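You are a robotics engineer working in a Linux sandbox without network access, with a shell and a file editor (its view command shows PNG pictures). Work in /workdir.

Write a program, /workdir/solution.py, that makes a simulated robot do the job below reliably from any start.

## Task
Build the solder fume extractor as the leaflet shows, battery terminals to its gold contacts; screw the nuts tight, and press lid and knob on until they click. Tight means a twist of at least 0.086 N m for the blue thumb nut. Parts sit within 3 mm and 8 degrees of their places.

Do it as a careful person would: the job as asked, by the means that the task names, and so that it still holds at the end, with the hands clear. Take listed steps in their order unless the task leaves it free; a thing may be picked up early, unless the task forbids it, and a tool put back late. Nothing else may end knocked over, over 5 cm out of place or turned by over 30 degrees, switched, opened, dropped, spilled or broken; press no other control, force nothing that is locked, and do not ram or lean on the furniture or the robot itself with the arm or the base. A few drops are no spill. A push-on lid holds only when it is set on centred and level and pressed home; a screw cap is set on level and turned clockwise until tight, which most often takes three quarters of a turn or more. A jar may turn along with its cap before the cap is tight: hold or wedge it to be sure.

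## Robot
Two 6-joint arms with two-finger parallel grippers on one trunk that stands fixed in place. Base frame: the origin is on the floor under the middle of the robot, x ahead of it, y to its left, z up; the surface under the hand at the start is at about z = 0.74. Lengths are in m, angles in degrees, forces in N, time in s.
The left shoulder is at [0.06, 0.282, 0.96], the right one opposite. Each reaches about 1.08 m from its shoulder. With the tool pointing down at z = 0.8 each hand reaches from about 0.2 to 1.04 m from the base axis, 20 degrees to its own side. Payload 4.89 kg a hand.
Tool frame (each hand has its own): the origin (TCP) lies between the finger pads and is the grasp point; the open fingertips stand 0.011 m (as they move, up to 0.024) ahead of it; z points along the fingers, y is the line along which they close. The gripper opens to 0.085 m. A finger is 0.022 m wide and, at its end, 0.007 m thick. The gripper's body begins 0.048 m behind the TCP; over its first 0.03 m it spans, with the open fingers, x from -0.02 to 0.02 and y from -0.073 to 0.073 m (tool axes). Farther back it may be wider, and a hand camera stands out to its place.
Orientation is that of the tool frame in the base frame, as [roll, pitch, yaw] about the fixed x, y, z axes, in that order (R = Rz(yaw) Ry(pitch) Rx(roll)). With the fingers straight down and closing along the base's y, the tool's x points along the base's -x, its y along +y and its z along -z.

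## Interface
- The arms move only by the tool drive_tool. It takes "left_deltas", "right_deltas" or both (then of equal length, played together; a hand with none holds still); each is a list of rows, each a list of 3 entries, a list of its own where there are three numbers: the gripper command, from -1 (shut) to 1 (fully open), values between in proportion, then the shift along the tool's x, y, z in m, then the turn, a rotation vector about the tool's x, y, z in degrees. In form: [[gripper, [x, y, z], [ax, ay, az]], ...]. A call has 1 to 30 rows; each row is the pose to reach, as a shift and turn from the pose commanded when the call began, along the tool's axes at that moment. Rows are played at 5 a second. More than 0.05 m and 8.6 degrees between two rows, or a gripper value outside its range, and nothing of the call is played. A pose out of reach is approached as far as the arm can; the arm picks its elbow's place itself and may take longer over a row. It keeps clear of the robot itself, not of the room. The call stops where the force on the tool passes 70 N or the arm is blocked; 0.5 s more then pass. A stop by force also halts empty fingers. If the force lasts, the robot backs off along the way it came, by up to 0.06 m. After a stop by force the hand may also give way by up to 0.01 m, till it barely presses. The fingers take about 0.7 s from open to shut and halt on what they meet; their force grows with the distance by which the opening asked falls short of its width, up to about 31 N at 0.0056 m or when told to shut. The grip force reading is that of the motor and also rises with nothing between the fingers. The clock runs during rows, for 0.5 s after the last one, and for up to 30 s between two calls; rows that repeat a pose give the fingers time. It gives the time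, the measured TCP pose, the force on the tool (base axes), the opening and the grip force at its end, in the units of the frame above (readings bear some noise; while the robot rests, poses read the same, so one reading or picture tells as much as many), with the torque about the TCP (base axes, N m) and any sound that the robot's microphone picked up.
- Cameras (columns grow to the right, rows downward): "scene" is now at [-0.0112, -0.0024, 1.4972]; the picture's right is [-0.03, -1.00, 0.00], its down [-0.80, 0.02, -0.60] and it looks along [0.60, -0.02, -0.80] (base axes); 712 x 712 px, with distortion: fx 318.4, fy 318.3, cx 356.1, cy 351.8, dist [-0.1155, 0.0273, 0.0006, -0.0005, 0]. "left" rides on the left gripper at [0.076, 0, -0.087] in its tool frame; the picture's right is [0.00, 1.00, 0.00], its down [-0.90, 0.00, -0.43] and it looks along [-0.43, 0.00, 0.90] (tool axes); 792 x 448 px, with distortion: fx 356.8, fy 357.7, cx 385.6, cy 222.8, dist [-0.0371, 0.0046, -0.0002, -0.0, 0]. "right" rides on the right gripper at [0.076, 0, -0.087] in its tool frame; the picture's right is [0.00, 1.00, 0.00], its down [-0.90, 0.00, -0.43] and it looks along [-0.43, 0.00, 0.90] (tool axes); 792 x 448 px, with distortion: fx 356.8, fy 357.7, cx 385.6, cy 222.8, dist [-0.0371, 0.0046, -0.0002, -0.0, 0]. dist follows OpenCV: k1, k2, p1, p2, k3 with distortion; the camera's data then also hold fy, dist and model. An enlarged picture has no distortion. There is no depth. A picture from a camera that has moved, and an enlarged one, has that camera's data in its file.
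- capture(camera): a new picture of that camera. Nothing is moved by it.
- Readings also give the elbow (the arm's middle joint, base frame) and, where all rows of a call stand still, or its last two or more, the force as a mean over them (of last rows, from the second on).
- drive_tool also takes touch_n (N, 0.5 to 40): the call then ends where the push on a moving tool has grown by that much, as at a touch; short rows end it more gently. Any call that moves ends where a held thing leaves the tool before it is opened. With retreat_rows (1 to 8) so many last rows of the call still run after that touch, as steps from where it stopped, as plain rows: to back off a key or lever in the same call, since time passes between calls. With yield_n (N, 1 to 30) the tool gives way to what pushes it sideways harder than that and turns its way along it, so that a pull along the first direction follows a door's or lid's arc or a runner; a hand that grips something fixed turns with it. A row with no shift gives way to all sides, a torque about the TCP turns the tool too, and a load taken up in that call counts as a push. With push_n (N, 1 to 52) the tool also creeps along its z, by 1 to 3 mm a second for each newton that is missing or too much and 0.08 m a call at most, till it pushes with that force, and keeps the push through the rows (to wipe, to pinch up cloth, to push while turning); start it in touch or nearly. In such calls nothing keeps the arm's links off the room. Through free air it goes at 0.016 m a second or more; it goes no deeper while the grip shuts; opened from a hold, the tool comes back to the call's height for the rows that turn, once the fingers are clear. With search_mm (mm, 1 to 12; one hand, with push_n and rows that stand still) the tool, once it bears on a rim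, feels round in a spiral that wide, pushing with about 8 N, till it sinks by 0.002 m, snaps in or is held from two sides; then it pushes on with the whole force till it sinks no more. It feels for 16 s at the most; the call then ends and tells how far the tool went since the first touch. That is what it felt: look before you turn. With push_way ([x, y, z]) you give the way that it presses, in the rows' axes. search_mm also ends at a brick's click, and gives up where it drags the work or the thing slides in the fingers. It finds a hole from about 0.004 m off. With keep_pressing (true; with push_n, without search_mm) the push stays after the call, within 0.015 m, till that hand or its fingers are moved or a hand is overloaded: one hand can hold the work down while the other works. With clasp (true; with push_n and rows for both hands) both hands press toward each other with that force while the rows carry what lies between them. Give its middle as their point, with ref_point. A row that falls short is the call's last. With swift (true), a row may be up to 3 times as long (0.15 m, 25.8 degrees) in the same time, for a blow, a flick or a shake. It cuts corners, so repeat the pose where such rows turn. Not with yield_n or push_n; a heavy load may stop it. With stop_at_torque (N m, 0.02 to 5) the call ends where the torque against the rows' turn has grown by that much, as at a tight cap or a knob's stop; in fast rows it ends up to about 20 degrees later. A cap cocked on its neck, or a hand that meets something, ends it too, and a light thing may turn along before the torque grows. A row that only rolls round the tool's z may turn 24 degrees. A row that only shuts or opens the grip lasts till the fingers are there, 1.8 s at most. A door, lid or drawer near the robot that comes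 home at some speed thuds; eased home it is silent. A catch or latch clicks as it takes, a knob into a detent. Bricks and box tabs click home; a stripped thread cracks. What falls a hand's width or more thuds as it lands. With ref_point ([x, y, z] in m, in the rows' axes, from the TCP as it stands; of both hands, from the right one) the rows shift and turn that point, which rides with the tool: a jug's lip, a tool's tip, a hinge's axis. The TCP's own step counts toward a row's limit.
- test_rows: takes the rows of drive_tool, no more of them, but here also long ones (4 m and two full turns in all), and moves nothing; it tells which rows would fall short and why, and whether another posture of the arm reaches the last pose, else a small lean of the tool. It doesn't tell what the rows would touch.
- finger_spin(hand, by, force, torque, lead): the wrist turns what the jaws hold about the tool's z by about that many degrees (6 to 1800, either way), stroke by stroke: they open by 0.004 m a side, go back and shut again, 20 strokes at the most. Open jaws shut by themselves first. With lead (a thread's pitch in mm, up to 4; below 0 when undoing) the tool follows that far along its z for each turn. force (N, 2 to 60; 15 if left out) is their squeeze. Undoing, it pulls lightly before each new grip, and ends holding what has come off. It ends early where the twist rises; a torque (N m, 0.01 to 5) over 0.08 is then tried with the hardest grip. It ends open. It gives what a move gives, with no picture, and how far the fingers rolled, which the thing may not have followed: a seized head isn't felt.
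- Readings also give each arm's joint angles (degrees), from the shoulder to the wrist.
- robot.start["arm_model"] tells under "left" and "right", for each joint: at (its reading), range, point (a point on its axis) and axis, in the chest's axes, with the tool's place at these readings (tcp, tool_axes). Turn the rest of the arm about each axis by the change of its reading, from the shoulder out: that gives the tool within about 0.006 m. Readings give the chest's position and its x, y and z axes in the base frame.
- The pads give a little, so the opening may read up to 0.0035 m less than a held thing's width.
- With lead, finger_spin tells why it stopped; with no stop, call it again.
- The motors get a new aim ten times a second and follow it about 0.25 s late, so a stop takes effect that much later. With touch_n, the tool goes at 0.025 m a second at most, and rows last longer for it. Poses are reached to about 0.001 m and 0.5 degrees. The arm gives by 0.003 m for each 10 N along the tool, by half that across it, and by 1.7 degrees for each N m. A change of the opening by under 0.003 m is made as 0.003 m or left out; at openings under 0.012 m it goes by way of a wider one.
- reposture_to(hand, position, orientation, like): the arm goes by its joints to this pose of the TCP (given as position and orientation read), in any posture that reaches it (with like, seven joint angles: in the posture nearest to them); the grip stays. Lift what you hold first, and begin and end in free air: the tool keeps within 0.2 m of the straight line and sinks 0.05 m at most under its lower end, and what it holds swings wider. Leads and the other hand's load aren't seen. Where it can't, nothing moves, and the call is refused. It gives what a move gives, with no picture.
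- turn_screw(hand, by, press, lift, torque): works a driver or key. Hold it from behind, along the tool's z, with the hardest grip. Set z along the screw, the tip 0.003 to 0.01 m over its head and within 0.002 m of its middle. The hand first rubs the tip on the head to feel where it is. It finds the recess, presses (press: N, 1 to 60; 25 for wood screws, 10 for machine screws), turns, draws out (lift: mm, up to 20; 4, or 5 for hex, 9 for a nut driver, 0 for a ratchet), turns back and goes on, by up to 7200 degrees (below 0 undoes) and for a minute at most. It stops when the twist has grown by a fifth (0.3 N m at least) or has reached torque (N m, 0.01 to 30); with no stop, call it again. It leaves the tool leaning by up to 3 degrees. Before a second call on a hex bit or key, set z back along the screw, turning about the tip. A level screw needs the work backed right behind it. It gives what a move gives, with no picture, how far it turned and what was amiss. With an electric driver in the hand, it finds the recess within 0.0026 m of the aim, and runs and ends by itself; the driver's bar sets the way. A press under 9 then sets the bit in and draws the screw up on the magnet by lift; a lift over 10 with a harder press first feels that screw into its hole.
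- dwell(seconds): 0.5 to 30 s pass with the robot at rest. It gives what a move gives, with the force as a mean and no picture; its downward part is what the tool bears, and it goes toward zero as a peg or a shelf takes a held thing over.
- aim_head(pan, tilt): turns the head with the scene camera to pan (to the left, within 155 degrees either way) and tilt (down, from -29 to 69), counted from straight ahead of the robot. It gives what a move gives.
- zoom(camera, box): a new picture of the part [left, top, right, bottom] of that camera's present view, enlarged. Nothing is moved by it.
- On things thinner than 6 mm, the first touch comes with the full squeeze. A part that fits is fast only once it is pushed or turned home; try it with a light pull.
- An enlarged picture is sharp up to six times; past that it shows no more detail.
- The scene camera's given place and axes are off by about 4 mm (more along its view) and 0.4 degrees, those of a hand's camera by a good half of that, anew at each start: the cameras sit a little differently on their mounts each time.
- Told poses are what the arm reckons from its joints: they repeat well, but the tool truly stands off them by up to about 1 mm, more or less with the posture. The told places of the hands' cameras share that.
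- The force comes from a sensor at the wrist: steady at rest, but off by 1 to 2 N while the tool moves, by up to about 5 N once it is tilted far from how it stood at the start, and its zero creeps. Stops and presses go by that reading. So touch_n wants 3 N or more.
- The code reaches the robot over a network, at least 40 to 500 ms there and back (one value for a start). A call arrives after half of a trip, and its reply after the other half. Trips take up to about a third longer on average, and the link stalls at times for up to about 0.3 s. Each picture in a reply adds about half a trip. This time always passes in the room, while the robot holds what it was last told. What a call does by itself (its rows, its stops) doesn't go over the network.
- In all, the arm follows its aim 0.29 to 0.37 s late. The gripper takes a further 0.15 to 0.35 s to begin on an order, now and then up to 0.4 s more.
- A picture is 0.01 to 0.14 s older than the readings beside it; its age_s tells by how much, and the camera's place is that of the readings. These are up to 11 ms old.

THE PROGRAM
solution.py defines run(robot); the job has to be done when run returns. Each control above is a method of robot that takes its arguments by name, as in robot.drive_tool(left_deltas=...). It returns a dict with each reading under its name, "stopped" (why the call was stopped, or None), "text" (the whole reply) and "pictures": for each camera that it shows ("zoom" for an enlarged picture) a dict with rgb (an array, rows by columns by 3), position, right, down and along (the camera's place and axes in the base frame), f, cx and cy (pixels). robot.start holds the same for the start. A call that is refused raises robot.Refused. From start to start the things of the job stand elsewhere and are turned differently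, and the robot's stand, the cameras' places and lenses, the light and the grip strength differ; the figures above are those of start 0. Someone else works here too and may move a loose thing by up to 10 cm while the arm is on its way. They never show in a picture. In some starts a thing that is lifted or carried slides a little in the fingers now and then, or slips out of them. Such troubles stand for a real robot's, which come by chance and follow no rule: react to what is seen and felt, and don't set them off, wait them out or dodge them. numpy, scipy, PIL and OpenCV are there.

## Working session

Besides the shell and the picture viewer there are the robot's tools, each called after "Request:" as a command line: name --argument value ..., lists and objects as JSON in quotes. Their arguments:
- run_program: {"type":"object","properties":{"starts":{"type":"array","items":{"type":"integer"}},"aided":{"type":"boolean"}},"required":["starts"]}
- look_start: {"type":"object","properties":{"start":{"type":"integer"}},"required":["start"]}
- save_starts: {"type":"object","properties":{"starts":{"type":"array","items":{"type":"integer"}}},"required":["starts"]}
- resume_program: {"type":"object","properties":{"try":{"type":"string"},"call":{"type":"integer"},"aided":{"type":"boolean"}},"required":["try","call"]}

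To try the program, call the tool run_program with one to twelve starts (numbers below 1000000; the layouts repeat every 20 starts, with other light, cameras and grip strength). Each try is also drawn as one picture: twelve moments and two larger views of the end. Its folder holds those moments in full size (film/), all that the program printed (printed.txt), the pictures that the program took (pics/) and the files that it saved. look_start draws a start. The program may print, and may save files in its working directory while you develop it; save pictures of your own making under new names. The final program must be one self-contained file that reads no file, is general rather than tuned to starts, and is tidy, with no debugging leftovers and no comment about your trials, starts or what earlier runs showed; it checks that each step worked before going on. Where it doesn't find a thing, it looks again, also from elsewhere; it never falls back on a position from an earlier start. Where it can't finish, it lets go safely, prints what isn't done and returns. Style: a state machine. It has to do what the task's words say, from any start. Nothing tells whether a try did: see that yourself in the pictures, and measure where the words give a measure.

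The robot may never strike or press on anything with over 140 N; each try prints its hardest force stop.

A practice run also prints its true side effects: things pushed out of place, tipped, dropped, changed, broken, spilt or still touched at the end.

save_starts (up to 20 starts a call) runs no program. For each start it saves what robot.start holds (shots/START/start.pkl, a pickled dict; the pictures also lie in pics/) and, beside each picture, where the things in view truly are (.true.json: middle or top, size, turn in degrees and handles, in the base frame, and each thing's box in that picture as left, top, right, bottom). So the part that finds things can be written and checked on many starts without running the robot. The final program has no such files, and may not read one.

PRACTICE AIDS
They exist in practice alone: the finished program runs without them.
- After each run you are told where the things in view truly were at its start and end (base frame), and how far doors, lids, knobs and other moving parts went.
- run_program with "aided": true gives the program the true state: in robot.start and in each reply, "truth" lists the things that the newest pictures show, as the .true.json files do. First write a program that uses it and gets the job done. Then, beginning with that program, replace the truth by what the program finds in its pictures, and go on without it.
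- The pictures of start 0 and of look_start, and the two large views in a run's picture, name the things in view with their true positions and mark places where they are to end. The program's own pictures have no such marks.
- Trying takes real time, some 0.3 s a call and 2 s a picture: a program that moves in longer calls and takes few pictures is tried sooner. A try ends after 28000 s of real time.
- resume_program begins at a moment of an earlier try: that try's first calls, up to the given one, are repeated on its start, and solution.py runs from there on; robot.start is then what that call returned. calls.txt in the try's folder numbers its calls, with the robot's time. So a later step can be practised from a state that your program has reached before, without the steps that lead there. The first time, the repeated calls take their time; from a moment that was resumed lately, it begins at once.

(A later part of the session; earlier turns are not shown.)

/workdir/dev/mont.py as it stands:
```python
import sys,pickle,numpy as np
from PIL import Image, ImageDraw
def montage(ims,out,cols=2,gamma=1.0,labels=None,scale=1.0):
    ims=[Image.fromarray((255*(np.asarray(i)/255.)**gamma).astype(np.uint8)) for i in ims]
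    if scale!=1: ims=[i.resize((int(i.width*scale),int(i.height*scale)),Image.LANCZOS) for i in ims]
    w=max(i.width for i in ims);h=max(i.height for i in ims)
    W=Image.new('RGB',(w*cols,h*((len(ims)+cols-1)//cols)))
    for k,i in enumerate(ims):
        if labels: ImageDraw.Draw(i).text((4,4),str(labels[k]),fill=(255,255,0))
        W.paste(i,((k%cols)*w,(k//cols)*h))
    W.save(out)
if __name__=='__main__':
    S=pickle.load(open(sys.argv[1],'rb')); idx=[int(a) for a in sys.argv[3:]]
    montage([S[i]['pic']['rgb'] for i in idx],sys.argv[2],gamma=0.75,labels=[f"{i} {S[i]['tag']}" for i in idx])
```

```bash
cd /workdir/dev; cat src/e_job.py
```

```text
# ---------------------------------------------------------------- the job

TRAY_FLOOR = TABLE + 4 * MM
LIKELY = 0.5            # the merit from which a find is worth a closer look
SURE = 0.72             # the share of fitting edges from which a close look is trusted
FAIR = 0.62             # the same for a thing that is expected right there
PATIENCE = 8            # setbacks that one step may have


class Job:
    """The state machine. Each state is a method that returns the next one."""

    def __init__(self, robot):
        self.robot = robot
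        self.hands = [Hand(robot, "left"), Hand(robot, "right")]
        self.hand = self.hands[0]
        self.todo = list(STEPS)
        self.assembly = Part("base", base_shape(), "black", DECK, 92, 360)
        self.rigid = base_shape()   # the assembly's edges that have no play
        self.base = None            # the base's pose
        self.base_lost = True       # whether that pose has to be found anew
        self.leaflet = []           # its shape and pose, once it is found
        self.loose = []             # (part, pose) of the parts that lie about
        self.at = None              # the pose in which the present part last rested
        self.held = None            # its pose in the tool's frame while it is held
        self.goal = None            # the tool's pose for the grasp
        self.twist = 0.0            # how the part is to be turned on its seat
        self.begin_step()

    def begin_step(self):
        self.placed = False         # whether the part has been let go on its seat
        self.home = False           # whether it has clicked or become tight
        self.setbacks = 0
        self.misses = 0             # tries in a row at which it didn't go on
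        self.fixings = 0            # tries at screwing or pressing it home
        self.rolled = 0.0           # degrees by which it has been screwed on
        self.failed_grasps = []
        self.mirages = []           # places where a closer look showed no such part

    @property
    def step(self):
        return self.todo[0]

    @property
    def part(self):
        return self.step.part

    def run(self):
        state = self.survey
        while state:
            try:
                state = state()
            except (Trouble, self.robot.Refused) as trouble:
                print(f"{self.part.name}: {trouble}" if self.todo else trouble)
                self.setbacks += 1
                if self.setbacks > PATIENCE + 3:
                    break
                state = self.recover if self.todo and self.setbacks <= PATIENCE else self.finish
        print("Not done: " + ", ".join(step.part.name for step in self.todo) if self.todo
              else "The fume extractor is built.")

    # ---- finding things

    def survey(self):
        """Finds the base and the loose parts with the head camera."""
        for hand in sorted(self.hands, key=lambda hand: hand is not self.hand):
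            hand.park()
        self.robot.aim_head(pan=0, tilt=50)
        lens = self.robot.capture(camera="scene")["pictures"]["scene"]
        strips = [level([0.62, y, TABLE]) for y in (0.31, 0.07, -0.17, -0.41)]
        views = [View(zoom(self.robot, "scene", View(lens).project(around(strip, 240, 200, 0, 20)), lens))
                 for strip in strips]
        foot = find_leaflet(views)
        self.leaflet = [] if foot is None else [(leaflet_shape(), foot)]
        cells = [[x, y, 0] for x in (-0.18, -0.06, 0.06, 0.18) for y in (-0.06, 0.06)]
        self.loose = []
        self.take_stock([(view, apply(strip, cells)) for view, strip in zip(views, strips)])
        return self.resume() or self.scout

    def scout(self):
        """Looks from close by, with the hand cameras, for what the head camera missed."""
        near = np.array([0.6, 0, TABLE]) if self.base is None else self.base[:3, 3]
        for x, y, yaw in [(0, 0, 0), (0, 0.24, 0), (0, -0.24, 0), (-0.15, 0.12, 0), (-0.15, -0.12, 0),
                          (0.04, 0.1, 80), (0.04, -0.1, -80), (0, 0.42, 0), (0, -0.42, 0)]:
            target = near + [x, y, 0]
            if self.held is None:
                self.use(self.hands[0 if target[1] > 0 else 1]).set_opening(FULL_OPENING)
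            goal = self.hand.viewpoint(target, yaw, 0.33)
            if self.hand.sign * target[1] > -0.2 and self.clearance(goal, FULL_OPENING) > 0.01:
                self.hand.travel(goal)
                view = self.hand.look(around(level(target), 180, 180, 0, 20), self.load())
                self.take_stock([(view, target + grid(0.12, 0.13, 0.13, 0))])
                if self.resume():
                    return self.resume()
        self.mirages = []
        raise Trouble("the base isn't in sight" if self.base_lost else "it isn't in sight")

    def take_stock(self, sights):
        """Adds what is still missing to the things known. A sight is a view and the cells it shows."""
        if self.base_lost:
            finds = []
            for view, cells in sights:
                view.blockers += self.leaflet
                finds += search(view, self.assembly, cells, 0.12, 1)
            merit, place = max(finds, key=lambda find: find[0], default=(0, None))
            if merit < LIKELY:
                return
            self.base, self.base_lost = level([*place[:2, 3], TABLE], yaw_of(place)), False
        wanted = Counter(step.part for step in self.todo[self.held is not None or self.placed:])
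        wanted.subtract(part for part, _ in self.loose)
        finds = []
        for view, cells in sights:
            view.blockers += [(self.assembly.shape, self.base), *self.leaflet]
            for part, count in (+wanted).items():
                finds += [(merit, part, place) for merit, place
                          in search(view, part, cells + UP * (TRAY_FLOOR - TABLE), 0.12, count)]
        for merit, part, place in sorted(finds, key=lambda find: -find[0]):
            if merit > LIKELY and wanted[part] > 0 and self.vacant(part, place):
                self.loose.append((part, place))
                wanted[part] -= 1

    def vacant(self, part, place):
        """Whether a find lies neither on another known part nor where one was seen in error."""
        return (all(gap(place, at) > 0.3 * (part.width + other.width) * MM for other, at in self.loose)
                and all(gap(place, at) > 0.015 for at in self.mirages))

    def resume(self):
        """The state to go on with if all that it needs has been found."""
        if self.base_lost:
            return None
        if self.held is not None:
            return self.carry
        if self.placed:
            return self.verify
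        return self.approach if any(part is self.part for part, _ in self.loose) else None

    def use(self, hand):
        """Makes this hand the working one."""
        if hand is not self.hand:
            self.hand.park()
        self.hand = hand
        return hand

    def load(self):
        """What the hand holds, as a thing in the camera's way."""
        return [] if self.held is None else [(self.part.shape, self.hand.pose @ self.held)]

    def see_base(self, reach=5 * MM, close_view=None):
        """Measures the base from where the hand is."""
        view = self.hand.look(around(self.base, 95, 55, DECK, 70), self.load())
        guess = level([*self.base[:2, 3], TABLE], yaw_of(self.base))
        play = (0.5, 0.5, 0.3, 0, 0, 0.3)
        place, _ = locate(view, self.assembly.shape, guess, reach, 4, (4, 4, 0.5, 0, 0, 3))
        place, share = refine([view], self.rigid, place, play, 0.8 * MM)
        self.base_lost = share < FAIR
        if self.base_lost:
            raise Trouble("the base isn't where it was")
        if close_view is not None:
            place, _ = refine([view, close_view], self.rigid, place, play, 0.8 * MM)
        self.base = place

    def calibrate(self):
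        """Learns how the hand's camera sits on its mount, from five looks at the base."""
        hand, sightings, freedom = self.hand, [], (5, 5, 5, 0.5, 0.5, 3)
        hand.set_opening(FULL_OPENING)
        for yaw, distance, aside in ((0, 0.29, 0.07), (75, 0.27, 0), (-75, 0.27, 0), (0, 0.29, -0.07),
                                     (0, 0.24, 0)):
            hand.travel(hand.viewpoint(self.base[:3, 3] + [0, aside, 0.04], yaw, distance))
            view = hand.look(around(self.base, 105, 62, DECK, 50))
            place, share = best_of(locate(view, self.rigid, view.deeper(self.base, rise), 0.02, 4, freedom)
                                   for rise in (0, -4, 4))
            self.base_lost = share < FAIR
            if self.base_lost:
                raise Trouble("the base isn't where it was")
            sightings.append((view, place))
            self.base = level([*place[:2, 3], TABLE], yaw_of(place))
        mount_error, miss = calibrate(sightings)
        if miss > 2.5 * MM:
            raise Trouble("the looks at the base disagree")
        hand.mount_error = mount_error
        return self.approach

    # ---- planning

    def clearance(self, tool, opening, with_base=True):
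        """How near the hand comes to the things about it at this pose."""
        things = [(part.shape, place) for part, place in self.loose if place is not self.at] + self.leaflet
        if with_base and self.base is not None:
            things.append((self.assembly.shape, self.base))
        points = apply(tool, hand_points(opening))
        return min([1.0] + [shape.distance(apply(inverse(place), points)).min() for shape, place in things])

    def awkwardness(self, hand, tool, clearance):
        """A cost: least with the camera on the robot's side and with room about the hand."""
        if abs(hand.wrist_angle(tool)) > WRIST_RANGE or hand.sign * tool[1, 3] < -0.28:
            return 1000.0
        return abs(yaw_of(tool)) / 90 + max(0.0, 5 * MM - clearance) / MM

    def placement(self, hand, held):
        """The cost of the best way to turn the part on its seat, and that turn in degrees."""
        part, options = self.part, []
        first = 0 if part.symmetry else -yaw_of(inverse(held))
        for yaw in first + np.arange(0, 360, part.lanes):
            tool = self.step.seat_on(self.base) @ level(0, yaw) @ inverse(held)
            room = self.clearance(tool, (part.width + 8) * MM, with_base=False)
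            options.append((self.awkwardness(hand, tool, room), yaw))
        return min(options)

    def grasp_pose(self, yaw):
        part = self.part
        spot = apply(self.at, UP * part.tips * MM) + UP * finger_reach(part.width * MM)
        return downward(spot, yaw)

    def choose_grasp(self):
        """The hand, its heading and the fingers' opening that suit both picking and placing."""
        part, options = self.part, []
        yaws = np.arange(-180, 180, 15)
        if part.symmetry:
            yaws = yaw_of(self.at) + np.arange(0, 360, min(part.symmetry, 180))
        for hand, yaw in product(self.hands, yaws):
            tool = self.grasp_pose(yaw)
            cost = self.placement(hand, inverse(tool) @ self.at)[0]
            cost += 3 * (hand.sign * (self.at[1, 3] - self.base[1, 3]) < 0) - (hand is self.hand)
            cost += 6 * sum(abs(wrap(yaw - failed, 180)) < 25 for failed in self.failed_grasps)
            for slack, thrift in ((14, 0), (7, 1)):
                opening = (part.width + slack) * MM
                extra = self.awkwardness(hand, tool, self.clearance(tool, opening))
                options.append((cost + extra + thrift, hand, yaw, opening))
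        return min(options, key=lambda option: option[0])[1:]

    # ---- fetching a part

    def approach(self):
        """Goes over the part and looks round for it: it may have been moved meanwhile."""
        part = self.part
        self.at = min((place for kind, place in self.loose if kind is part), key=lambda place: place[0, 3])
        hand = self.use(self.choose_grasp()[0])
        if hand.mount_error is None:
            return self.calibrate
        hand.set_opening(FULL_OPENING)
        hand.travel(hand.viewpoint(self.at[:3, 3], 0, 0.28))
        view = hand.look(around(level(self.at[:3, 3]), 125, 125, 0, 10),
                         [(self.assembly.shape, self.base), *self.leaflet])
        guess = self.forget()
        for cells, size in ((guess[None, :3, 3], 0.04), (guess[:3, 3] + grid(0.09, 0.1, 0.1, 0), 0.09)):
            for merit, place in search(view, part, cells, size, 1):
                if merit > LIKELY and self.vacant(part, place):
                    self.at = place
                    self.loose.append((part, place))
                    return self.measure
        self.mirages.append(guess)
        raise Trouble("it isn't where it was")

    def forget(self):
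        """Strikes the part that is being fetched from the loose ones. Gives where it was."""
        self.loose = [(part, place) for part, place in self.loose if place is not self.at]
        return self.at

    def measure(self):
        """Measures the part from right above the grasp."""
        part = self.part
        hand, yaw, opening = self.choose_grasp()
        if self.use(hand).mount_error is None:
            return self.calibrate
        hand.set_opening(opening)
        hand.travel(shifted(self.grasp_pose(yaw), UP * 0.045))
        view = hand.look(part.corners(self.at, 14), [(self.assembly.shape, self.base)])
        swing = 4 if part.symmetry else 0
        place, share = best_of(locate(view, part.shape, view.deeper(self.at, rise), 4 * MM, swing,
                                      (3, 3, 3, 0, 0, swing)) for rise in (0, -4, 4))
        guess = self.forget()
        if share < SURE:
            self.mirages.append(guess)
            raise Trouble("a close look doesn't show it")
        self.at = place
        self.loose.append((part, place))
        self.goal = self.grasp_pose(yaw + (wrap(yaw_of(place) - yaw, 90) if part.symmetry else 0))
        return self.grasp

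    def grasp(self):
        hand, part, goal = self.hand, self.part, self.goal
        hand.move(shifted(goal, UP * (part.height - part.tips + 8) * MM))
        self.failed_grasps.append(yaw_of(goal))
        if hand.feel(goal, 3 * MM) and hand.pose[2, 3] > goal[2, 3] + 3 * MM:
            raise Trouble("a finger met something on the way down")
        hand.settle(goal, 0.6 * MM)
        hand.work_fingers((part.width - 10) * MM)
        if not hand.holds(part.width * MM):
            raise Trouble("the fingers didn't close on it")
        self.failed_grasps.pop()
        self.held = inverse(hand.pose) @ self.forget()
        self.misses = 0
        hand.move(shifted(hand.pose, UP * 0.03), stride=0.01)
        return self.carry

    def check_hold(self):
        if not self.hand.holds(self.part.width * MM):
            raise Trouble("it has left the fingers")

    def see_held(self):
        """Measures how the part sits in the fingers, where it may have slid. Gives the view."""
        hand, part = self.hand, self.part
        self.check_hold()
        view = hand.look(part.corners(hand.pose @ self.held, 9))
        guess, swing = hand.pose @ self.held, 2 if part.symmetry else 0
        place, share = locate(view, part.shape, guess, 2 * MM, swing, (2, 2, 2, 0.15, 0.15, swing))
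        if share < 0.9:
            shifts = grid(MM, 0.008, 0, 0.012) @ hand.pose[:3, :3].T
            turns = grid(3, 0, 24, 0) @ hand.pose[:3, :3].T
            for _, start in ranked(view, part.shape, guess, shifts, turns, MM, 5, 2 * MM):
                other, other_share = refine([view], part.shape, start, (3, 3, 3, 3, 3, swing))
                if other_share > share + 0.04:
                    place, share = other, other_share
        if share < FAIR:
            raise Trouble("it doesn't sit in the fingers as it should")
        self.held = inverse(hand.pose) @ place
        view.blockers.append((part.shape, place))
        return view

    # ---- putting it on

    def over_seat(self, height):
        """The tool's pose that has the part's underside so many mm above the table, over its seat."""
        spot = MM * np.array([*self.step.seat[:2], height])
        return self.base @ level(spot, self.twist) @ inverse(self.held)

    def height(self):
        """How many mm above the table the held part's underside is."""
        return ((self.hand.pose @ self.held)[2, 3] - self.base[2, 3]) / MM

    def carry(self):
        """Takes the part to a place high over its seat and finds the base from there."""
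        hand = self.hand
        self.twist = self.placement(hand, self.held)[1]
        hand.travel(self.over_seat(135))
        self.check_hold()
        self.see_base(reach=0.015)
        return self.align

    def align(self):
        """Brings the part just over its guide, measuring part and base from the same place."""
        hand, hover = self.hand, self.part.entry + 8
        hand.move(self.over_seat(max(self.height(), hover)))
        for _ in range(3):
            if hand.feel(self.over_seat(hover), 5 * MM):
                raise Trouble("it met something above its seat")
            self.see_base(close_view=self.see_held())
            if gap(hand.pose, self.over_seat(hover)) < 4 * MM:
                return self.insert
        raise Trouble("it doesn't keep still over its seat")

    def insert(self):
        """Lowers the part by feel; where it catches on its guide, eases it on."""
        hand, step, entry = self.hand, self.step, self.part.entry
        rest = step.seat[2] + step.proud
        hand.sounds.clear()
        if hand.feel(self.over_seat(entry + 2), 2 * MM):
            raise Trouble("it met something above its seat")
        hand.settle(self.over_seat(entry + 2), 0.35 * MM)
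        for _ in range(4):
            touched = self.sink(entry - 5, MM) or self.sink(rest + 3, 3 * MM) or self.sink(step.seat[2] - 5, MM)
            self.check_hold()
            caught = self.height()
            if not touched or caught < rest + 2:
                return self.press if step.fixing == "press" else self.release
            hand.push(8, 4)
            if self.height() > caught - 1.5 and self.misses:
                hand.push(8, 3, search_mm=3)
            hand.relax()
            if self.height() > caught - 1.5:
                break
        return self.retry

    def sink(self, height, stride):
        """Lowers the part to this height, unless it touches before. Gives whether it did."""
        drop = (self.height() - height) * MM
        return drop > 0 and self.hand.feel(shifted(self.hand.pose, -UP * drop), stride)

    def retry(self):
        """Lifts a part that didn't go on, to line it up again."""
        self.misses += 1
        self.hand.move(shifted(self.hand.pose, UP * (self.part.entry + 8 - self.height()) * MM), stride=0.005)
        if self.misses > 3:
            raise Trouble("it doesn't go on")
        return self.align

    def press(self):
        """Pushes the held part home till it clicks."""
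        if self.misses:
            self.hand.push(PRESS[0], 3, search_mm=3)
        self.push_home()
        if not self.home:
            self.see_held()
        return self.release if self.home or self.height() < self.part.entry - 3 else self.retry

    def push_home(self):
        for force in PRESS:
            if not self.hand.heard("snap", "click"):
                self.hand.push(force, 12)
        self.hand.relax()
        self.home = self.hand.heard("snap", "click")

    def release(self):
        hand = self.hand
        hand.work_fingers((self.part.width + 8) * MM)
        self.at, self.held, self.placed = hand.pose @ self.held, None, True
        hand.move(hand.above(hand.pose, max(0.875, hand.pose[2, 3] + 0.03)), stride=0.015)
        return self.verify

    def see_placed(self):
        """Finds the part on its seat, if need be from other sides. Gives whether it is there."""
        hand, part = self.hand, self.part
        swing = 3 if part.symmetry else 0
        for yaw in (None, 0, 70, -70):
            if yaw is not None:
                hand.set_opening(FULL_OPENING)
                hand.travel(hand.viewpoint(self.step.seat_on(self.base)[:3, 3], yaw, 0.21))
            elif gap(hand.pose, self.step.seat_on(self.base)) > 0.02:
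                continue
            self.see_base(reach=8 * MM)
            seat = self.step.seat_on(self.base)
            view = hand.look(part.corners(seat, 12), [(self.assembly.shape, self.base)])
            play = 0.1 if part is NUT else 1
            fits = [locate(view, part.shape, shifted(seat, UP * rise * MM), play * 2 * MM, swing,
                           (play, play, 4, 1, 1, swing)) for rise in (0, 4, 9)]
            self.at, share = best_of(fits)
            if share > FAIR:
                return True
        return False

    def verify(self):
        """Looks whether the part sits as it should, and sends for what is still to be done to it."""
        step, part = self.step, self.part
        if not self.see_placed():
            self.placed = False
            raise Trouble("it isn't on its seat")
        off = inverse(step.seat_on(self.base)) @ self.at
        if step.fixing != "lay" and not (self.home and (self.rolled > 1080 or off[2, 3] < 2 * MM)):
            self.fixings += 1
            if self.fixings > 4:
                raise Trouble("it doesn't go home")
            return self.screw if step.fixing == "screw" else self.tamp
        if step.fixing == "lay" and (np.abs(off[:3, 3]).max() > 2.5 * MM or tilt_of(off) > 5):
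            self.placed = False
            self.loose.append((part, self.at))
            raise Trouble("it doesn't sit right")
        self.assembly.shape.cover(part.shape, step.seat, with_edges=True)
        self.rigid.cover(part.shape, step.seat, with_edges=step.fixing != "lay")
        self.todo.pop(0)
        self.begin_step()
        return (self.resume() or self.survey) if self.todo else self.finish

    def screw(self):
        """Takes the nut on its stud and turns it down till it is tight."""
        hand, opening = self.hand, (NUT.width + 9) * MM
        seat = self.step.seat_on(self.base)
        rise = max(0.0, self.step.proud - PITCH * self.rolled / 360) + NUT.tips + 0.5
        goal = downward(seat[:3, 3] + UP * (rise * MM + finger_reach(NUT.width * MM)), 90)
        hand.set_opening(opening)
        hand.move(shifted(goal, UP * 0.025))
        if hand.feel(goal, 3 * MM):
            raise Trouble("a finger met something on the way down")
        hand.settle(goal, 0.35 * MM)
        for _ in range(3):
            reply = self.robot.finger_spin(hand=hand.side, by=1440, force=15, torque=NUT_TORQUE, lead=PITCH)
            stopped = hand.read(reply)
            self.rolled += reply.get("fingers rolled", 0)
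            if stopped:
                break
        self.home = "torque" in (stopped or "")
        hand.work_fingers(opening)
        hand.move(shifted(hand.pose, UP * 0.03), stride=0.015)
        hand.move(downward(hand.pose[:3, 3], 0))
        return self.verify

    def tamp(self):
        """Presses a part that is on, but not home, with the tips of the shut fingers."""
        hand = self.hand
        spot = apply(self.at, UP * self.part.height * MM) + UP * finger_reach(0)
        goal = downward(spot, wrap(yaw_of(self.base), 180))
        hand.set_opening(0)
        hand.travel(shifted(goal, UP * 0.015))
        hand.feel(shifted(goal, -UP * 0.005), MM)
        hand.sounds.clear()
        self.push_home()
        hand.move(hand.above(hand.pose, 0.875), stride=0.015)
        hand.work_fingers(FULL_OPENING)
        return self.verify

    # ---- setbacks and the end

    def recover(self):
        """Backs off after a setback and picks up the work from what is known."""
        hand = self.hand
        if self.held is not None and not hand.holds(self.part.width * MM):
            self.held = None
        if self.held is None:
            hand.work_fingers(hand.opening + 8 * MM)
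        hand.move(hand.above(hand.pose), stride=0.015)
        near_by = self.base_lost and self.base is not None and self.setbacks % 2
        return self.resume() or (self.scout if near_by else self.survey)

    def finish(self):
        """Puts back what is still held and takes the hands away."""
        hand = self.hand
        if self.held is not None:
            goal, self.held = self.at @ inverse(self.held), None
            hand.travel(shifted(goal, UP * 0.03))
            hand.feel(shifted(goal, -UP * 0.01), 2 * MM)
            hand.work_fingers((self.part.width + 10) * MM)
        for hand in sorted(self.hands, key=lambda hand: hand is not self.hand):
            hand.park()
        return None


def run(robot):
    Job(robot).run()
```

```bash
cd /workdir/dev; cat src/z_spy.py; cat env.py; cat sumlog.py; cat t_b4.py; ls /workdir/runs | tail -30; ls /workdir/runs/012_start46; ls /workdir
```

```text
# ==== development wrapper ====
import pickle, time, os, sys, traceback
LOGF=open('log.txt','w',buffering=1)
def log(*a): print(*a,file=LOGF)
np.set_printoptions(suppress=True,linewidth=200)
def show(p): return 'None' if p is None else '%s %s'%(np.round(p[:3,3]*1000,1),np.round(turn_of(p[:3,:3]),1))
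TRUE={'base':'extractor base','carbon filter':'carbon filter','dust filter':'dust filter','fan duct':'fan duct','fan':'extractor fan','finger guard':'finger guard','battery':'nine volt battery','battery lid':'battery lid','speed knob':'speed knob','thumb nut':'blue thumb nut'}
JOB=None
class Spy:
    def __init__(s,r): s.r=r; s.start=r.start; s.Refused=r.Refused; s.n=0; s.t=0; s.truth={}; s.note(r.start)
    def note(s,out):
        seen={}
        for t in out.get('truth') or []: seen.setdefault(t['name'],[]).append(t)
        for n,ts in seen.items():
            old=s.truth.setdefault(n,[])
            for t in ts:
                c=np.array(t['centre'])
                if any(np.linalg.norm(c-o)<0.005 and abs(t.get('tilt',0)-ot)<4 for o,ot in old): continue
                mine=JOB and JOB.todo and TRUE[JOB.part.name]==n and JOB.held is not None
                first=len(old)<(4 if 'nut' in n else 1)
                if not first and not mine or (t.get('tilt',0)>4 and n in TRUE.values()): log('   TRUTH',s.n,n,t['centre'],t.get('yaw'),'tilt',t.get('tilt'))
                old.append((c,t.get('tilt',0)))
    def __getattr__(s,name):
        def f(**k):
            out=getattr(s.r,name)(**k); s.n+=1; s.t=out.get('time',s.t); s.note(out)
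            opts={a:b for a,b in k.items() if 'deltas' not in a}
            if name in('drive_tool','finger_spin','reposture_to'):
                h='left' if 'left_deltas' in k or k.get('hand')=='left' else 'right'
                lines=[l[:90].replace('the force on the tool changed by as much as was asked','touch').split('; the commanded')[0] for l in out['text'].split('\n') if not l.startswith(('left','right','chest','head','time'))]
                if opts or lines: log('     #',s.n,out['time'],h,opts,out[h+'_position'],out[h+'_orientation'],'F',out[h+'_contact_force'],out[h+'_opening'],('z %.1f'%(JOB.height()+1000*(out[h+'_position'][2]-JOB.hand.pose[2,3]))) if JOB and JOB.held is not None and JOB.base is not None else '',lines)
            return out
        return f
def overlay(tag,view,shape,place):
    img=(255*(view.rgb/255.)**0.75).astype(np.uint8)
    for u,v in view.project(view.edges(shape,place)[0]): cv2.circle(img,(int(u*16),int(v*16)),14,(255,0,0),-1,cv2.LINE_AA,4)
    cv2.imwrite('f%03d_%s.jpg'%(SPY.n,tag),img[...,::-1])
_locate=locate
def locate(view,shape,guess,reach,swing,freedom):
    p,s=_locate(view,shape,guess,reach,swing,freedom)
    who=sys._getframe(1).f_code.co_name
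    if who=='<genexpr>' or who=='<listcomp>': who=sys._getframe(2).f_code.co_name
    if who=='best_of': who=sys._getframe(3).f_code.co_name
    if who!='search':
        log('    locate',SPY.n,who,show(p),'%.2f'%s,'off',np.round((p[:3,3]-guess[:3,3])*1000,1))
        if s<0.62 and who in('see_base','see_held'): overlay(who,view,shape,p)
    return p,s
_refine=refine
def refine(views,shape,place,freedom,reach=1.5*MM):
    p,s=_refine(views,shape,place,freedom,reach)
    if sys._getframe(1).f_code.co_name=='see_base' and len(views)==1: log('    rigid',SPY.n,'%.2f'%s,np.round((p[:3,3]-place[:3,3])*1000,1))
    return p,s
_search=search
def search(view,part,*a,**k):
    r=_search(view,part,*a,**k)
    if r and r[0][0]>0.3 and sys._getframe(1).f_code.co_name not in('take_stock','<listcomp>'): log('    search',SPY.n,part.name,[('%.2f'%x[0],show(x[1])) for x in r[:2]])
    return r
_calibrate=calibrate
def calibrate(s):
    m,miss=_calibrate(s); log('    mount',np.round(m[:3,3]*1000,2),np.round(turn_of(m[:3,:3]),3),'miss %.2f'%(miss*1000)); return m,miss
STATES=[n for n in 'survey scout calibrate approach measure grasp carry align insert press release verify screw recover finish retry regrip set_down tamp retrieve'.split() if hasattr(Job,n)]
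def snapshot(job,name):
    names={id(v):k for k,v in globals().items() if isinstance(v,Part)}
    d={k:v for k,v in job.__dict__.items() if k not in('robot','hands','hand','todo','assembly','rigid','loose','leaflet')}
    return dict(state=name,d=d,side=job.hand.side,todo=len(job.todo),loose=[(names[id(p)],q) for p,q in job.loose],foot=[p for _,p in job.leaflet],
      hands=[dict(grip=h.grip,mount_error=h.mount_error,sounds=list(h.sounds),mount=h.mount) for h in job.hands])
SNAPS={}
def wrapstate(name):
    f=getattr(Job,name)
    def g(self):
        log('%s %s call %d t %.0f real %.0f'%(name.upper(),self.part.name if self.todo else '',SPY.n,SPY.t,time.time()-T0))
        SNAPS[SPY.n]=pickle.dumps(snapshot(self,name)); pickle.dump(SNAPS,open('snaps.pkl','wb'))
        try: r=f(self)
        except Exception as e:
            log('  !!',repr(e)[:300]); raise
        if name in('survey','scout'): log('   base',show(self.base),[(p.name,np.round(q[:2,3]*1000),round(yaw_of(q))) for p,q in self.loose])
        if name=='verify' or name=='align': log('    base',show(self.base))
        if name=='screw': log('    rolled',self.rolled,self.home)
        if name=='align': log('    held',np.round(self.held[:3,3]*1000,2),'tilt %.1f'%tilt_of(self.held))
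        return r
    g.__name__=name
    setattr(Job,name,g)
for n in STATES: wrapstate(n)
RESUME=None
def run(robot):
    global SPY,JOB,T0
    T0=time.time(); SPY=Spy(robot); job=JOB=Job(SPY)
    if RESUME:
        S=pickle.loads(RESUME); job.__dict__.update(S['d']); job.todo=list(STEPS[len(STEPS)-S['todo']:])
        for st in STEPS[:len(STEPS)-S['todo']]: job.assembly.shape.cover(st.part.shape,st.seat,True); job.rigid.cover(st.part.shape,st.seat,st.fixing!='lay')
        job.loose=[(globals()[n],q) for n,q in S['loose']]; job.leaflet=[(leaflet_shape(),p) for p in S['foot']]
        for h,d in zip(job.hands,S['hands']): h.__dict__.update(d)
        job.hand=job.hands[S['side']=='right']
        first=[getattr(job,S['state'])]; old=job.survey
        if S['state']!='survey': job.survey=lambda: (setattr(job,'survey',old),first[0]())[1]
    job.run()
    log('END',len(job.todo),'left; t',SPY.t,'real %.0f'%(time.time()-T0))
import sys,pickle,glob,time,os,json
from PIL import Image
for f in ('a_geom','b_view','c_parts','d_hand'):
    exec(compile(open(f'/workdir/dev/src/{f}.py').read(),f'/workdir/dev/src/{f}.py','exec'))
from mont import montage
TRUE={'base':'extractor base','carbon filter':'carbon filter','dust filter':'dust filter','fan duct':'fan duct','fan':'extractor fan','finger guard':'finger guard','battery':'nine volt battery','battery lid':'battery lid','speed knob':'speed knob','thumb nut':'blue thumb nut'}
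def draw(view,shape,place,img=None,col=(255,0,0),r=14):
    img=(255*(view.rgb/255.)**0.75).astype(np.uint8) if img is None else img
    pts=view.edges(shape,place)[0]
    for u,v in view.project(pts): cv2.circle(img,(int(u*16),int(v*16)),r,col,-1,cv2.LINE_AA,4)
    return img
def show(p): return '%s %s'%(np.round(p[:3,3]*1000,1),np.round(turn_of(p[:3,:3]),1))
np.set_printoptions(suppress=True,linewidth=200)
def loadpic(path):
    d=json.load(open(path[:-4]+'.json')); d['rgb']=np.array(Image.open(path).convert('RGB')); return d
def zooms(run): return sorted(glob.glob(f'/workdir/runs/{run}/pics/*_zoom.png'),key=lambda p:int(os.path.basename(p).split('_')[0]))

def runviews(run):
    """call number -> (picture path, snapshot before it)"""
    calls=[int(l.split()[0]) for l in open(f'/workdir/runs/{run}/calls.txt') if l.split()[-1]=='zoom']
    S={k:pickle.loads(v) for k,v in pickle.load(open(f'/workdir/runs/{run}/snaps.pkl','rb')).items()}
    out={}
    for c,p in zip(calls,zooms(run)):
        k=max(k for k in S if k<c); out[c]=(p,S[k])
    return out
def handview(p,S,opening=None,held=None):
    h=S['hands'][S['side']=='right']
    v=View(loadpic(p),h['mount_error']); tool=v.told@inverse(h['mount'])
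    st=STEPS[len(STEPS)-S['todo']]
    op=(st.part.width*MM if S['d']['held'] is not None else (h['grip']+1)/2*FULL_OPENING)
    v.blockers.append((finger_shape(op),tool))
    if S['d']['held'] is not None: v.blockers.append((st.part.shape,tool@S['d']['held']))
    return v,tool
def assembly(S,edges=True):
    sh=base_shape()
    for st in STEPS[:len(STEPS)-S['todo']]: sh.cover(st.part.shape,st.seat,edges or st.fixing=='screw')
    return sh
import sys,glob,re
for d in sorted(glob.glob(f'/workdir/runs/{sys.argv[1]}_*')):
    L=open(d+'/log.txt').read().split('\n')
    print('==',d.split('/')[-1],[l for l in L if l.startswith('END')])
    state=''
    for l in L:
        if re.match(r'[A-Z]{4}',l): state=l.split(' t ')[0]
        if l.startswith('  !!') or l.startswith(('RETRY','TAMP','SET_DOWN','REGRIP')): print('   ',state,'|',l.strip()[:120] if l.startswith('  !!') else '')
        elif 'TRUTH' in l and '-t' in sys.argv: print('       ',state,'|',l.strip())
        elif 'heard' in l and 'snap' not in l: print('   ',state,'|',l[l.index('heard'):][:100])
exec(open('env.py').read())
import re
from multiprocessing import Pool
def job(run):
    R=runviews(run); out=[]
    L=open(f'../runs/{run}/log.txt').read().split('\n')
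    for i,l in enumerate(L):
        m=re.match(r'\s+locate (\d+) see_base',l)
        if not m: continue
        c=int(m.group(1)); p,S=R[c]
        if S['todo']>7 or (c%2 and float(L[i+1].split()[2])>0.7): continue
        v,tool=handview(p,S)
        b=S['d']['base']; g=level([*b[:2,3],TABLE],yaw_of(b))
        if S['d']['placed']:
            st=STEPS[12-S['todo']]; v.blockers.append((st.part.shape,st.seat_on(g@level(UP*st.proud*MM*(not S['d']['home'])))))
        sh=base_shape()
        for st in STEPS[:12-S['todo']]: sh.cover(st.part.shape,st.seat,st.fixing!='lay')
        pl,s=locate(v,sh,g,0.015 if S['state']=='carry' else 0.008,4,(4,4,0.5,0,0,3))
        old=np.array([float(x) for x in re.findall(r'-?\d+\.?\d*',l[l.index('['):l.index('off')])])
        out.append('%s %d %s %s %d old %.2f/%s new %.2f d %s yaw %.1f z %.1f n %d'%(run[-2:],c,S['side'][0],S['state'][:6],S['todo'],old[6],L[i+1].split()[2],s,np.round(pl[:2,3]*1000-old[:2],1),wrap(yaw_of(pl)-old[5]),pl[2,3]*1000,len(v.edges(sh,pl)[0])))
    return out
with Pool(2) as P: res=sum(P.map(job,[f'012_start{k}' for k in range(40,52)],1),[])
open('b4.txt','w').write('\n'.join(res))
sh=np.array([float(r.split('new ')[1][:4]) for r in res]); print(len(res),np.percentile(sh,[0,2,5,10,25,50]))
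for r,s in zip(res,sh):
    if s<0.76: print(r)
006_start0
007_start20
007_start21
007_start22
007_start23
007_start24
007_start25
007_start26
007_start27
007_start28
007_start29
007_start30
007_start31
008_start0
009_start0
010_start32
010_start33
011_start32
012_start40
012_start41
012_start42
012_start43
012_start44
012_start45
012_start46
012_start47
012_start48
012_start49
012_start50
012_start51
calls.txt
film
film.png
log.txt
pics
printed.txt
snaps.pkl
solution.py
dev
pics
runs
shots
solution.py
start0
```

```bash
cd /workdir/dev; python3 sumlog.py 012 | cut -c1-150 | head -80
```

```text
== 012_start40 ['END 0 left; t 1354.2 real 2721']
    VERIFY thumb nut call 203 | !! Trouble("the base isn't where it was")
== 012_start41 ['END 0 left; t 1399.4 real 2712']
    MEASURE carbon filter call 24 | !! Trouble("a close look doesn't show it")
== 012_start42 ['END 0 left; t 1329.6 real 2679']
    VERIFY thumb nut call 178 | !! Trouble("the base isn't where it was")
== 012_start43 ['END 0 left; t 1360.9 real 2720']
    TAMP speed knob call 393 | 
== 012_start44 ['END 1 left; t 1828.7 real 3465']
    CARRY thumb nut call 165 | !! Trouble("the base isn't where it was")
    CARRY thumb nut call 170 | !! Trouble("the base isn't where it was")
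    VERIFY thumb nut call 238 | !! Trouble("the base isn't where it was")
    VERIFY thumb nut call 282 | !! Trouble("the base isn't where it was")
    VERIFY thumb nut call 322 | !! Trouble("the base isn't where it was")
    VERIFY thumb nut call 328 | !! Trouble("the base isn't where it was")
    ALIGN battery call 353 | !! Trouble("the base isn't where it was")
    ALIGN battery call 372 | !! Trouble("the base isn't where it was")
    ALIGN battery call 386 | !! Trouble("the base isn't where it was")
    ALIGN battery call 405 | !! Trouble("the base isn't where it was")
    RETRY battery lid call 460 | 
    TAMP speed knob call 505 | 
    TAMP speed knob call 514 | 
    TAMP speed knob call 523 | 
    TAMP speed knob call 532 | 
    VERIFY speed knob call 539 | !! Trouble("it doesn't go home")
    VERIFY speed knob call 543 | !! Trouble("it doesn't go home")
    VERIFY speed knob call 547 | !! Trouble("it doesn't go home")
    VERIFY speed knob call 551 | !! Trouble("it doesn't go home")
    VERIFY speed knob call 555 | !! Trouble("it doesn't go home")
    VERIFY speed knob call 559 | !! Trouble("it doesn't go home")
    VERIFY speed knob call 563 | !! Trouble("it doesn't go home")
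    VERIFY speed knob call 567 | !! Trouble("it doesn't go home")
    VERIFY speed knob call 571 | !! Trouble("it doesn't go home")
== 012_start45 ['END 0 left; t 1350.2 real 2640']
== 012_start46 ['END 7 left; t 755.1 real 1260']
    MEASURE fan duct call 84 | !! Trouble("a close look doesn't show it")
    CARRY thumb nut call 180 | !! Trouble("the base isn't where it was")
    SCOUT thumb nut call 183 | heard: thud', 'stopped in row 10 (left hand): the held thing left the tool']
    SCOUT thumb nut call 183 | !! Trouble('the left hand was stopped: stopped in row 10 (left hand): the held thing left the tool; the commanded pose 
    CARRY thumb nut call 207 | !! Trouble("the base isn't where it was")
    CARRY thumb nut call 220 | !! Trouble("the base isn't where it was")
    CARRY thumb nut call 231 | !! Trouble("the base isn't where it was")
    CARRY thumb nut call 244 | !! Trouble("the base isn't where it was")
    CARRY thumb nut call 254 | !! Trouble("the base isn't where it was")
    CARRY thumb nut call 267 | !! Trouble("the base isn't where it was")
    CARRY thumb nut call 277 | !! Trouble("the base isn't where it was")
== 012_start47 ['END 0 left; t 1315.8 real 2705']
    CARRY thumb nut call 197 | !! Trouble("the base isn't where it was")
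    CARRY thumb nut call 202 | !! Trouble("the base isn't where it was")
    RETRY thumb nut call 223 | 
== 012_start48 ['END 1 left; t 1504.0 real 3070']
    RETRY fan duct call 94 | 
    CARRY fan call 121 | !! Trouble('the left hand was stopped: stopped in row 4 (left hand): the held thing left the tool; the commanded pose is
    RETRY battery lid call 393 | 
    TAMP speed knob call 440 | 
    TAMP speed knob call 449 | 
    TAMP speed knob call 458 | 
    TAMP speed knob call 467 | 
    VERIFY speed knob call 474 | !! Trouble("it doesn't go home")
    VERIFY speed knob call 478 | !! Trouble("it doesn't go home")
    VERIFY speed knob call 482 | !! Trouble("it doesn't go home")
    VERIFY speed knob call 486 | !! Trouble("it doesn't go home")
    VERIFY speed knob call 490 | !! Trouble("it doesn't go home")
    VERIFY speed knob call 494 | !! Trouble("it doesn't go home")
    VERIFY speed knob call 498 | !! Trouble("it doesn't go home")
    VERIFY speed knob call 502 | !! Trouble("it doesn't go home")
    VERIFY speed knob call 506 | !! Trouble("it doesn't go home")
== 012_start49 ['END 0 left; t 1306.2 real 2662']
== 012_start50 ['END 0 left; t 1410.5 real 2769']
    ALIGN fan duct call 93 | !! Trouble("it doesn't sit in the fingers as it should")
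    ALIGN fan duct call 99 | !! Trouble("it doesn't sit in the fingers as it should")
    ALIGN fan duct call 105 | !! Trouble('it met something above its seat')
    TAMP speed knob call 399 | 
== 012_start51 ['END 0 left; t 1380.5 real 2723']
```

```bash
cd /workdir/runs; awk '/^GRASP fan duct/,/^APPROACH finger guard/' 012_start48/log.txt | cut -c1-210 | head -90
```

```text
GRASP fan duct call 78 t 171 real 383
     # 80 175.7 left {'touch_n': 4} [0.5477, 0.2398, 0.7765] [-180.0, -0.3, -179.7] F [0.8, 0.0, -0.1] 0.0745  []
CARRY fan duct call 82 t 180 real 389
    locate 84 see_base [638.3 -21.1 739.9] [  0.   -0.  -86.9] 0.97 off [-1.2 -0.1 -0.1]
    rigid 84 0.97 [-0.  -0.1 -0.1]
ALIGN fan duct call 84 t 183 real 393
     # 86 187.0 left {'touch_n': 4} [0.6359, 0.0204, 0.8747] [180.0, -0.3, -176.8] F [0.4, 0.6, 0.4] 0.0598 z 102.2 []
    locate 87 see_held [635.3  21.4 841.9] [-0.  -0.   3.4] 0.98 off [-0.5  1.1  0.2]
    locate 88 see_base [638.2 -21.3 740. ] [ -0.  -0. -87.] 0.95 off [-0.1 -0.2 -0. ]
    rigid 88 0.97 [ 0.  -0.1 -0.1]
    base [638.2 -21.4 739.8] [ -0.   -0.  -86.9]
    held [ 0.41  1.5  32.51] tilt 0.3
INSERT fan duct call 88 t 187 real 399
     # 89 189.6 left {'touch_n': 4} [0.6369, 0.0203, 0.8679] [180.0, -0.3, -176.8] F [1.8, 0.5, -1.1] 0.0598 z 95.6 []
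     # 91 192.8 left {'touch_n': 4} [0.6369, 0.0189, 0.8617] [180.0, -0.3, -177.3] F [0.8, -0.5, 0.3] 0.0598 z 89.4 []
     # 92 198.2 left {'touch_n': 4} [0.6367, 0.019, 0.7986] [180.0, -0.3, -177.3] F [0.4, 0.6, 0.4] 0.0598 z 26.3 ['stopped in row 22 (left hand): touch; the ']
     # 93 199.7 left {'push_n': 8} [0.6368, 0.019, 0.7984] [179.9, -0.5, -177.3] F [-0.4, 1.1, 7.3] 0.0598 z 26.1 []
     # 94 202.1 left {'push_n': 2} [0.6368, 0.019, 0.7985] [179.9, -0.4, -177.3] F [0.6, 0.6, 2.9] 0.0598 z 26.2 []
RETRY fan duct call 94 t 202 real 413
ALIGN fan duct call 95 t 206 real 416
     # 97 208.5 left {'touch_n': 4} [0.636, 0.019, 0.8747] [180.0, -0.3, -177.3] F [0.7, 0.0, 0.0] 0.0598 z 102.4 []
    locate 98 see_held [635.6  20.1 842. ] [-0.  -0.   2.9] 0.97 off [ 0. -0. -0.]
    locate 99 see_base [638.2 -21.3 740. ] [ -0.   -0.  -86.9] 0.95 off [0.  0.1 0. ]
    rigid 99 0.97 [ 0.  -0.1 -0.1]
    base [638.2 -21.4 739.9] [ -0.   -0.  -86.9]
    held [ 0.37  1.48 32.55] tilt 0.3
INSERT fan duct call 99 t 208 real 422
     # 100 210.9 left {'touch_n': 4} [0.6367, 0.0197, 0.8683] [180.0, -0.3, -177.3] F [1.1, -0.7, 0.2] 0.0598 z 95.8 []
     # 104 216.3 left {'touch_n': 4} [0.6364, 0.0192, 0.8606] [-180.0, -0.3, -177.3] F [1.3, 0.1, 0.5] 0.0598 z 88.1 []
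     # 105 221.4 left {'touch_n': 4} [0.6364, 0.0188, 0.7979] [-180.0, -0.3, -177.3] F [0.4, -0.1, -0.2] 0.0598 z 25.4 []
     # 106 223.4 left {'touch_n': 4} [0.6364, 0.0189, 0.7948] [-179.9, -0.3, -177.3] F [1.3, 0.3, 1.0] 0.0598 z 22.3 ['stopped in row 7 (left hand): touch; the c']
RELEASE fan duct call 106 t 223 real 432
VERIFY fan duct call 108 t 227 real 435
    locate 109 see_base [638.1 -21.4 740. ] [ -0.   -0.  -86.9] 0.72 off [-0.1 -0.  -0. ]
    rigid 109 0.89 [-0. -0.  0.]
    locate 110 see_placed [635.7  20.  762.4] [ -0.1   0.1 -87.1] 1.00 off [-0.1 -0.6  0.4]
    locate 110 see_placed [635.7  20.  762.4] [ -0.1   0.2 -87.1] 1.00 off [-0.2 -0.6 -3.6]
    locate 110 see_placed [633.4  18.7 772.2] [ -0.1   1.5 -87. ] 0.50 off [-2.4 -1.9  1.2]
    base [638.1 -21.4 740. ] [ -0.   -0.  -86.9]
APPROACH fan call 110 t 227 real 441
    search 112 fan [('0.98', '[547.1 145.7 744.1] [ 0. -0.  0.]'), ('0.57', '[547.3 145.8 743.7] [ 0.  -0.  22.8]')]
MEASURE fan call 112 t 232 real 449
    locate 114 measure [547.4 146.  744.3] [ 0.  -0.   0.1] 0.98 off [0.3 0.3 0.1]
    locate 114 measure [547.4 146.  744.3] [ 0.  -0.   0.1] 0.98 off [-1.6  0.3  4.1]
    locate 114 measure [547.4 146.  744.3] [ 0.  -0.   0.1] 0.98 off [ 2.2  0.2 -3.9]
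GRASP fan call 114 t 236 real 454
     # 116 240.3 left {'touch_n': 4} [0.5478, 0.1455, 0.7728] [-180.0, -0.1, 180.0] F [0.7, -0.4, 0.2] 0.0738  []
CARRY fan call 121 t 247 real 461
     # 122 248.5 left {} [0.5471, 0.1461, 0.9041] [-179.9, 0.3, -179.6] F [0.7, -0.9, 0.5] 0.05 z 135.5 ['stopped in row 4 (left hand): the held thing left the tool']
  !! Trouble('the left hand was stopped: stopped in row 4 (left hand): the held thing left the tool; the commanded pose is now the measured one')
RECOVER fan call 122 t 248 real 462
SURVEY fan call 124 t 251 real 465
   base [638.1 -21.4 740. ] [ -0.   -0.  -86.9] [('battery lid', array([ 561., -282.]), -90), ('battery', array([ 558., -217.]), -90), ('fan', array([551., 121.]), 12), ('finger guard', array([658., 228.]), 0),
APPROACH fan call 131 t 256 real 497
    search 133 fan [('0.98', '[543.6 130.8 744. ] [-0.  -0.  12.7]'), ('0.59', '[543.7 130.8 743.6] [ -0.   -0.  -17.4]')]
MEASURE fan call 133 t 279 real 511
    locate 135 measure [543.6 131.1 744.1] [ 0.  -0.  12.7] 1.00 off [0.  0.3 0.2]
    locate 135 measure [543.6 131.1 744.1] [ 0.  -0.  12.7] 1.00 off [-1.8 -0.   4.2]
    locate 135 measure [543.6 131.1 744.2] [ 0.  -0.  12.7] 1.00 off [ 1.9  0.7 -3.8]
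GRASP fan call 135 t 283 real 515
     # 137 287.6 left {'touch_n': 4} [0.5438, 0.1305, 0.7726] [180.0, 0.1, -167.5] F [0.6, -0.3, 0.5] 0.0738  []
CARRY fan call 140 t 292 real 523
    locate 142 see_base [638.4 -21.3 739.5] [ -0.   -0.  -86.9] 0.82 off [ 0.2  0.  -0.5]
    rigid 142 0.97 [-0.1  0.1  0.2]
ALIGN fan call 142 t 295 real 528
     # 144 299.2 left {'touch_n': 4} [0.6363, 0.0203, 0.87] [179.8, -0.7, -177.3] F [0.9, -0.3, -0.2] 0.0598 z 102.5 []
    locate 145 see_held [635.8  21.7 842.1] [-0.1  0.2  2.9] 0.96 off [-0.4  1.7  0.1]
    locate 146 see_base [638.4 -21.3 739.6] [  0.    0.  -86.9] 0.86 off [ 0.1 -0.1 -0.4]
    rigid 146 0.97 [-0.1  0.1  0.2]
    base [638.3 -21.2 739.9] [ -0.   -0.  -86.9]
    held [ 0.31  1.43 27.67] tilt 0.5
INSERT fan call 146 t 299 real 535
     # 147 302.0 left {'touch_n': 4} [0.6362, 0.0194, 0.8638] [179.8, -0.6, -177.3] F [0.8, -0.3, -0.1] 0.0598 z 96.3 []
     # 153 309.1 left {'touch_n': 4} [0.6369, 0.0195, 0.8568] [179.9, -0.2, -177.3] F [1.0, -0.2, 0.1] 0.0598 z 89.3 []
     # 154 312.1 left {'touch_n': 4} [0.6367, 0.0192, 0.8248] [179.4, -0.6, -177.3] F [1.2, -0.7, 0.0] 0.0598 z 57.3 []
     # 155 313.6 left {'touch_n': 4} [0.6366, 0.0191, 0.8222] [179.4, -0.5, -177.3] F [0.5, -0.3, 0.9] 0.0598 z 54.7 ['stopped in row 5 (left hand): touch; the c']
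RELEASE fan call 155 t 314 real 547
VERIFY fan call 157 t 317 real 549
    locate 158 see_base [638.1 -21.3 739.8] [ -0.   -0.  -86.9] 0.73 off [-0.1 -0.1 -0.2]
    rigid 158 0.95 [-0.  0.  0.]
    locate 159 see_placed [636.5  20.4 793.7] [  0.3  -0.2 -87.1] 0.97 off [ 0.7 -0.3 -0. ]
    locate 159 see_placed [635.9  20.3 794.5] [ -0.2   0.2 -87.2] 0.98 off [ 0.1 -0.3 -3.3]
    locate 159 see_placed [634.2  21.5 801.7] [  0.   -0.2 -87.1] 0.49 off [-1.6  0.8 -1.1]
    base [638.1 -21.3 739.8] [ -0.   -0.  -86.9]
APPROACH finger guard call 159 t 317 real 553
```

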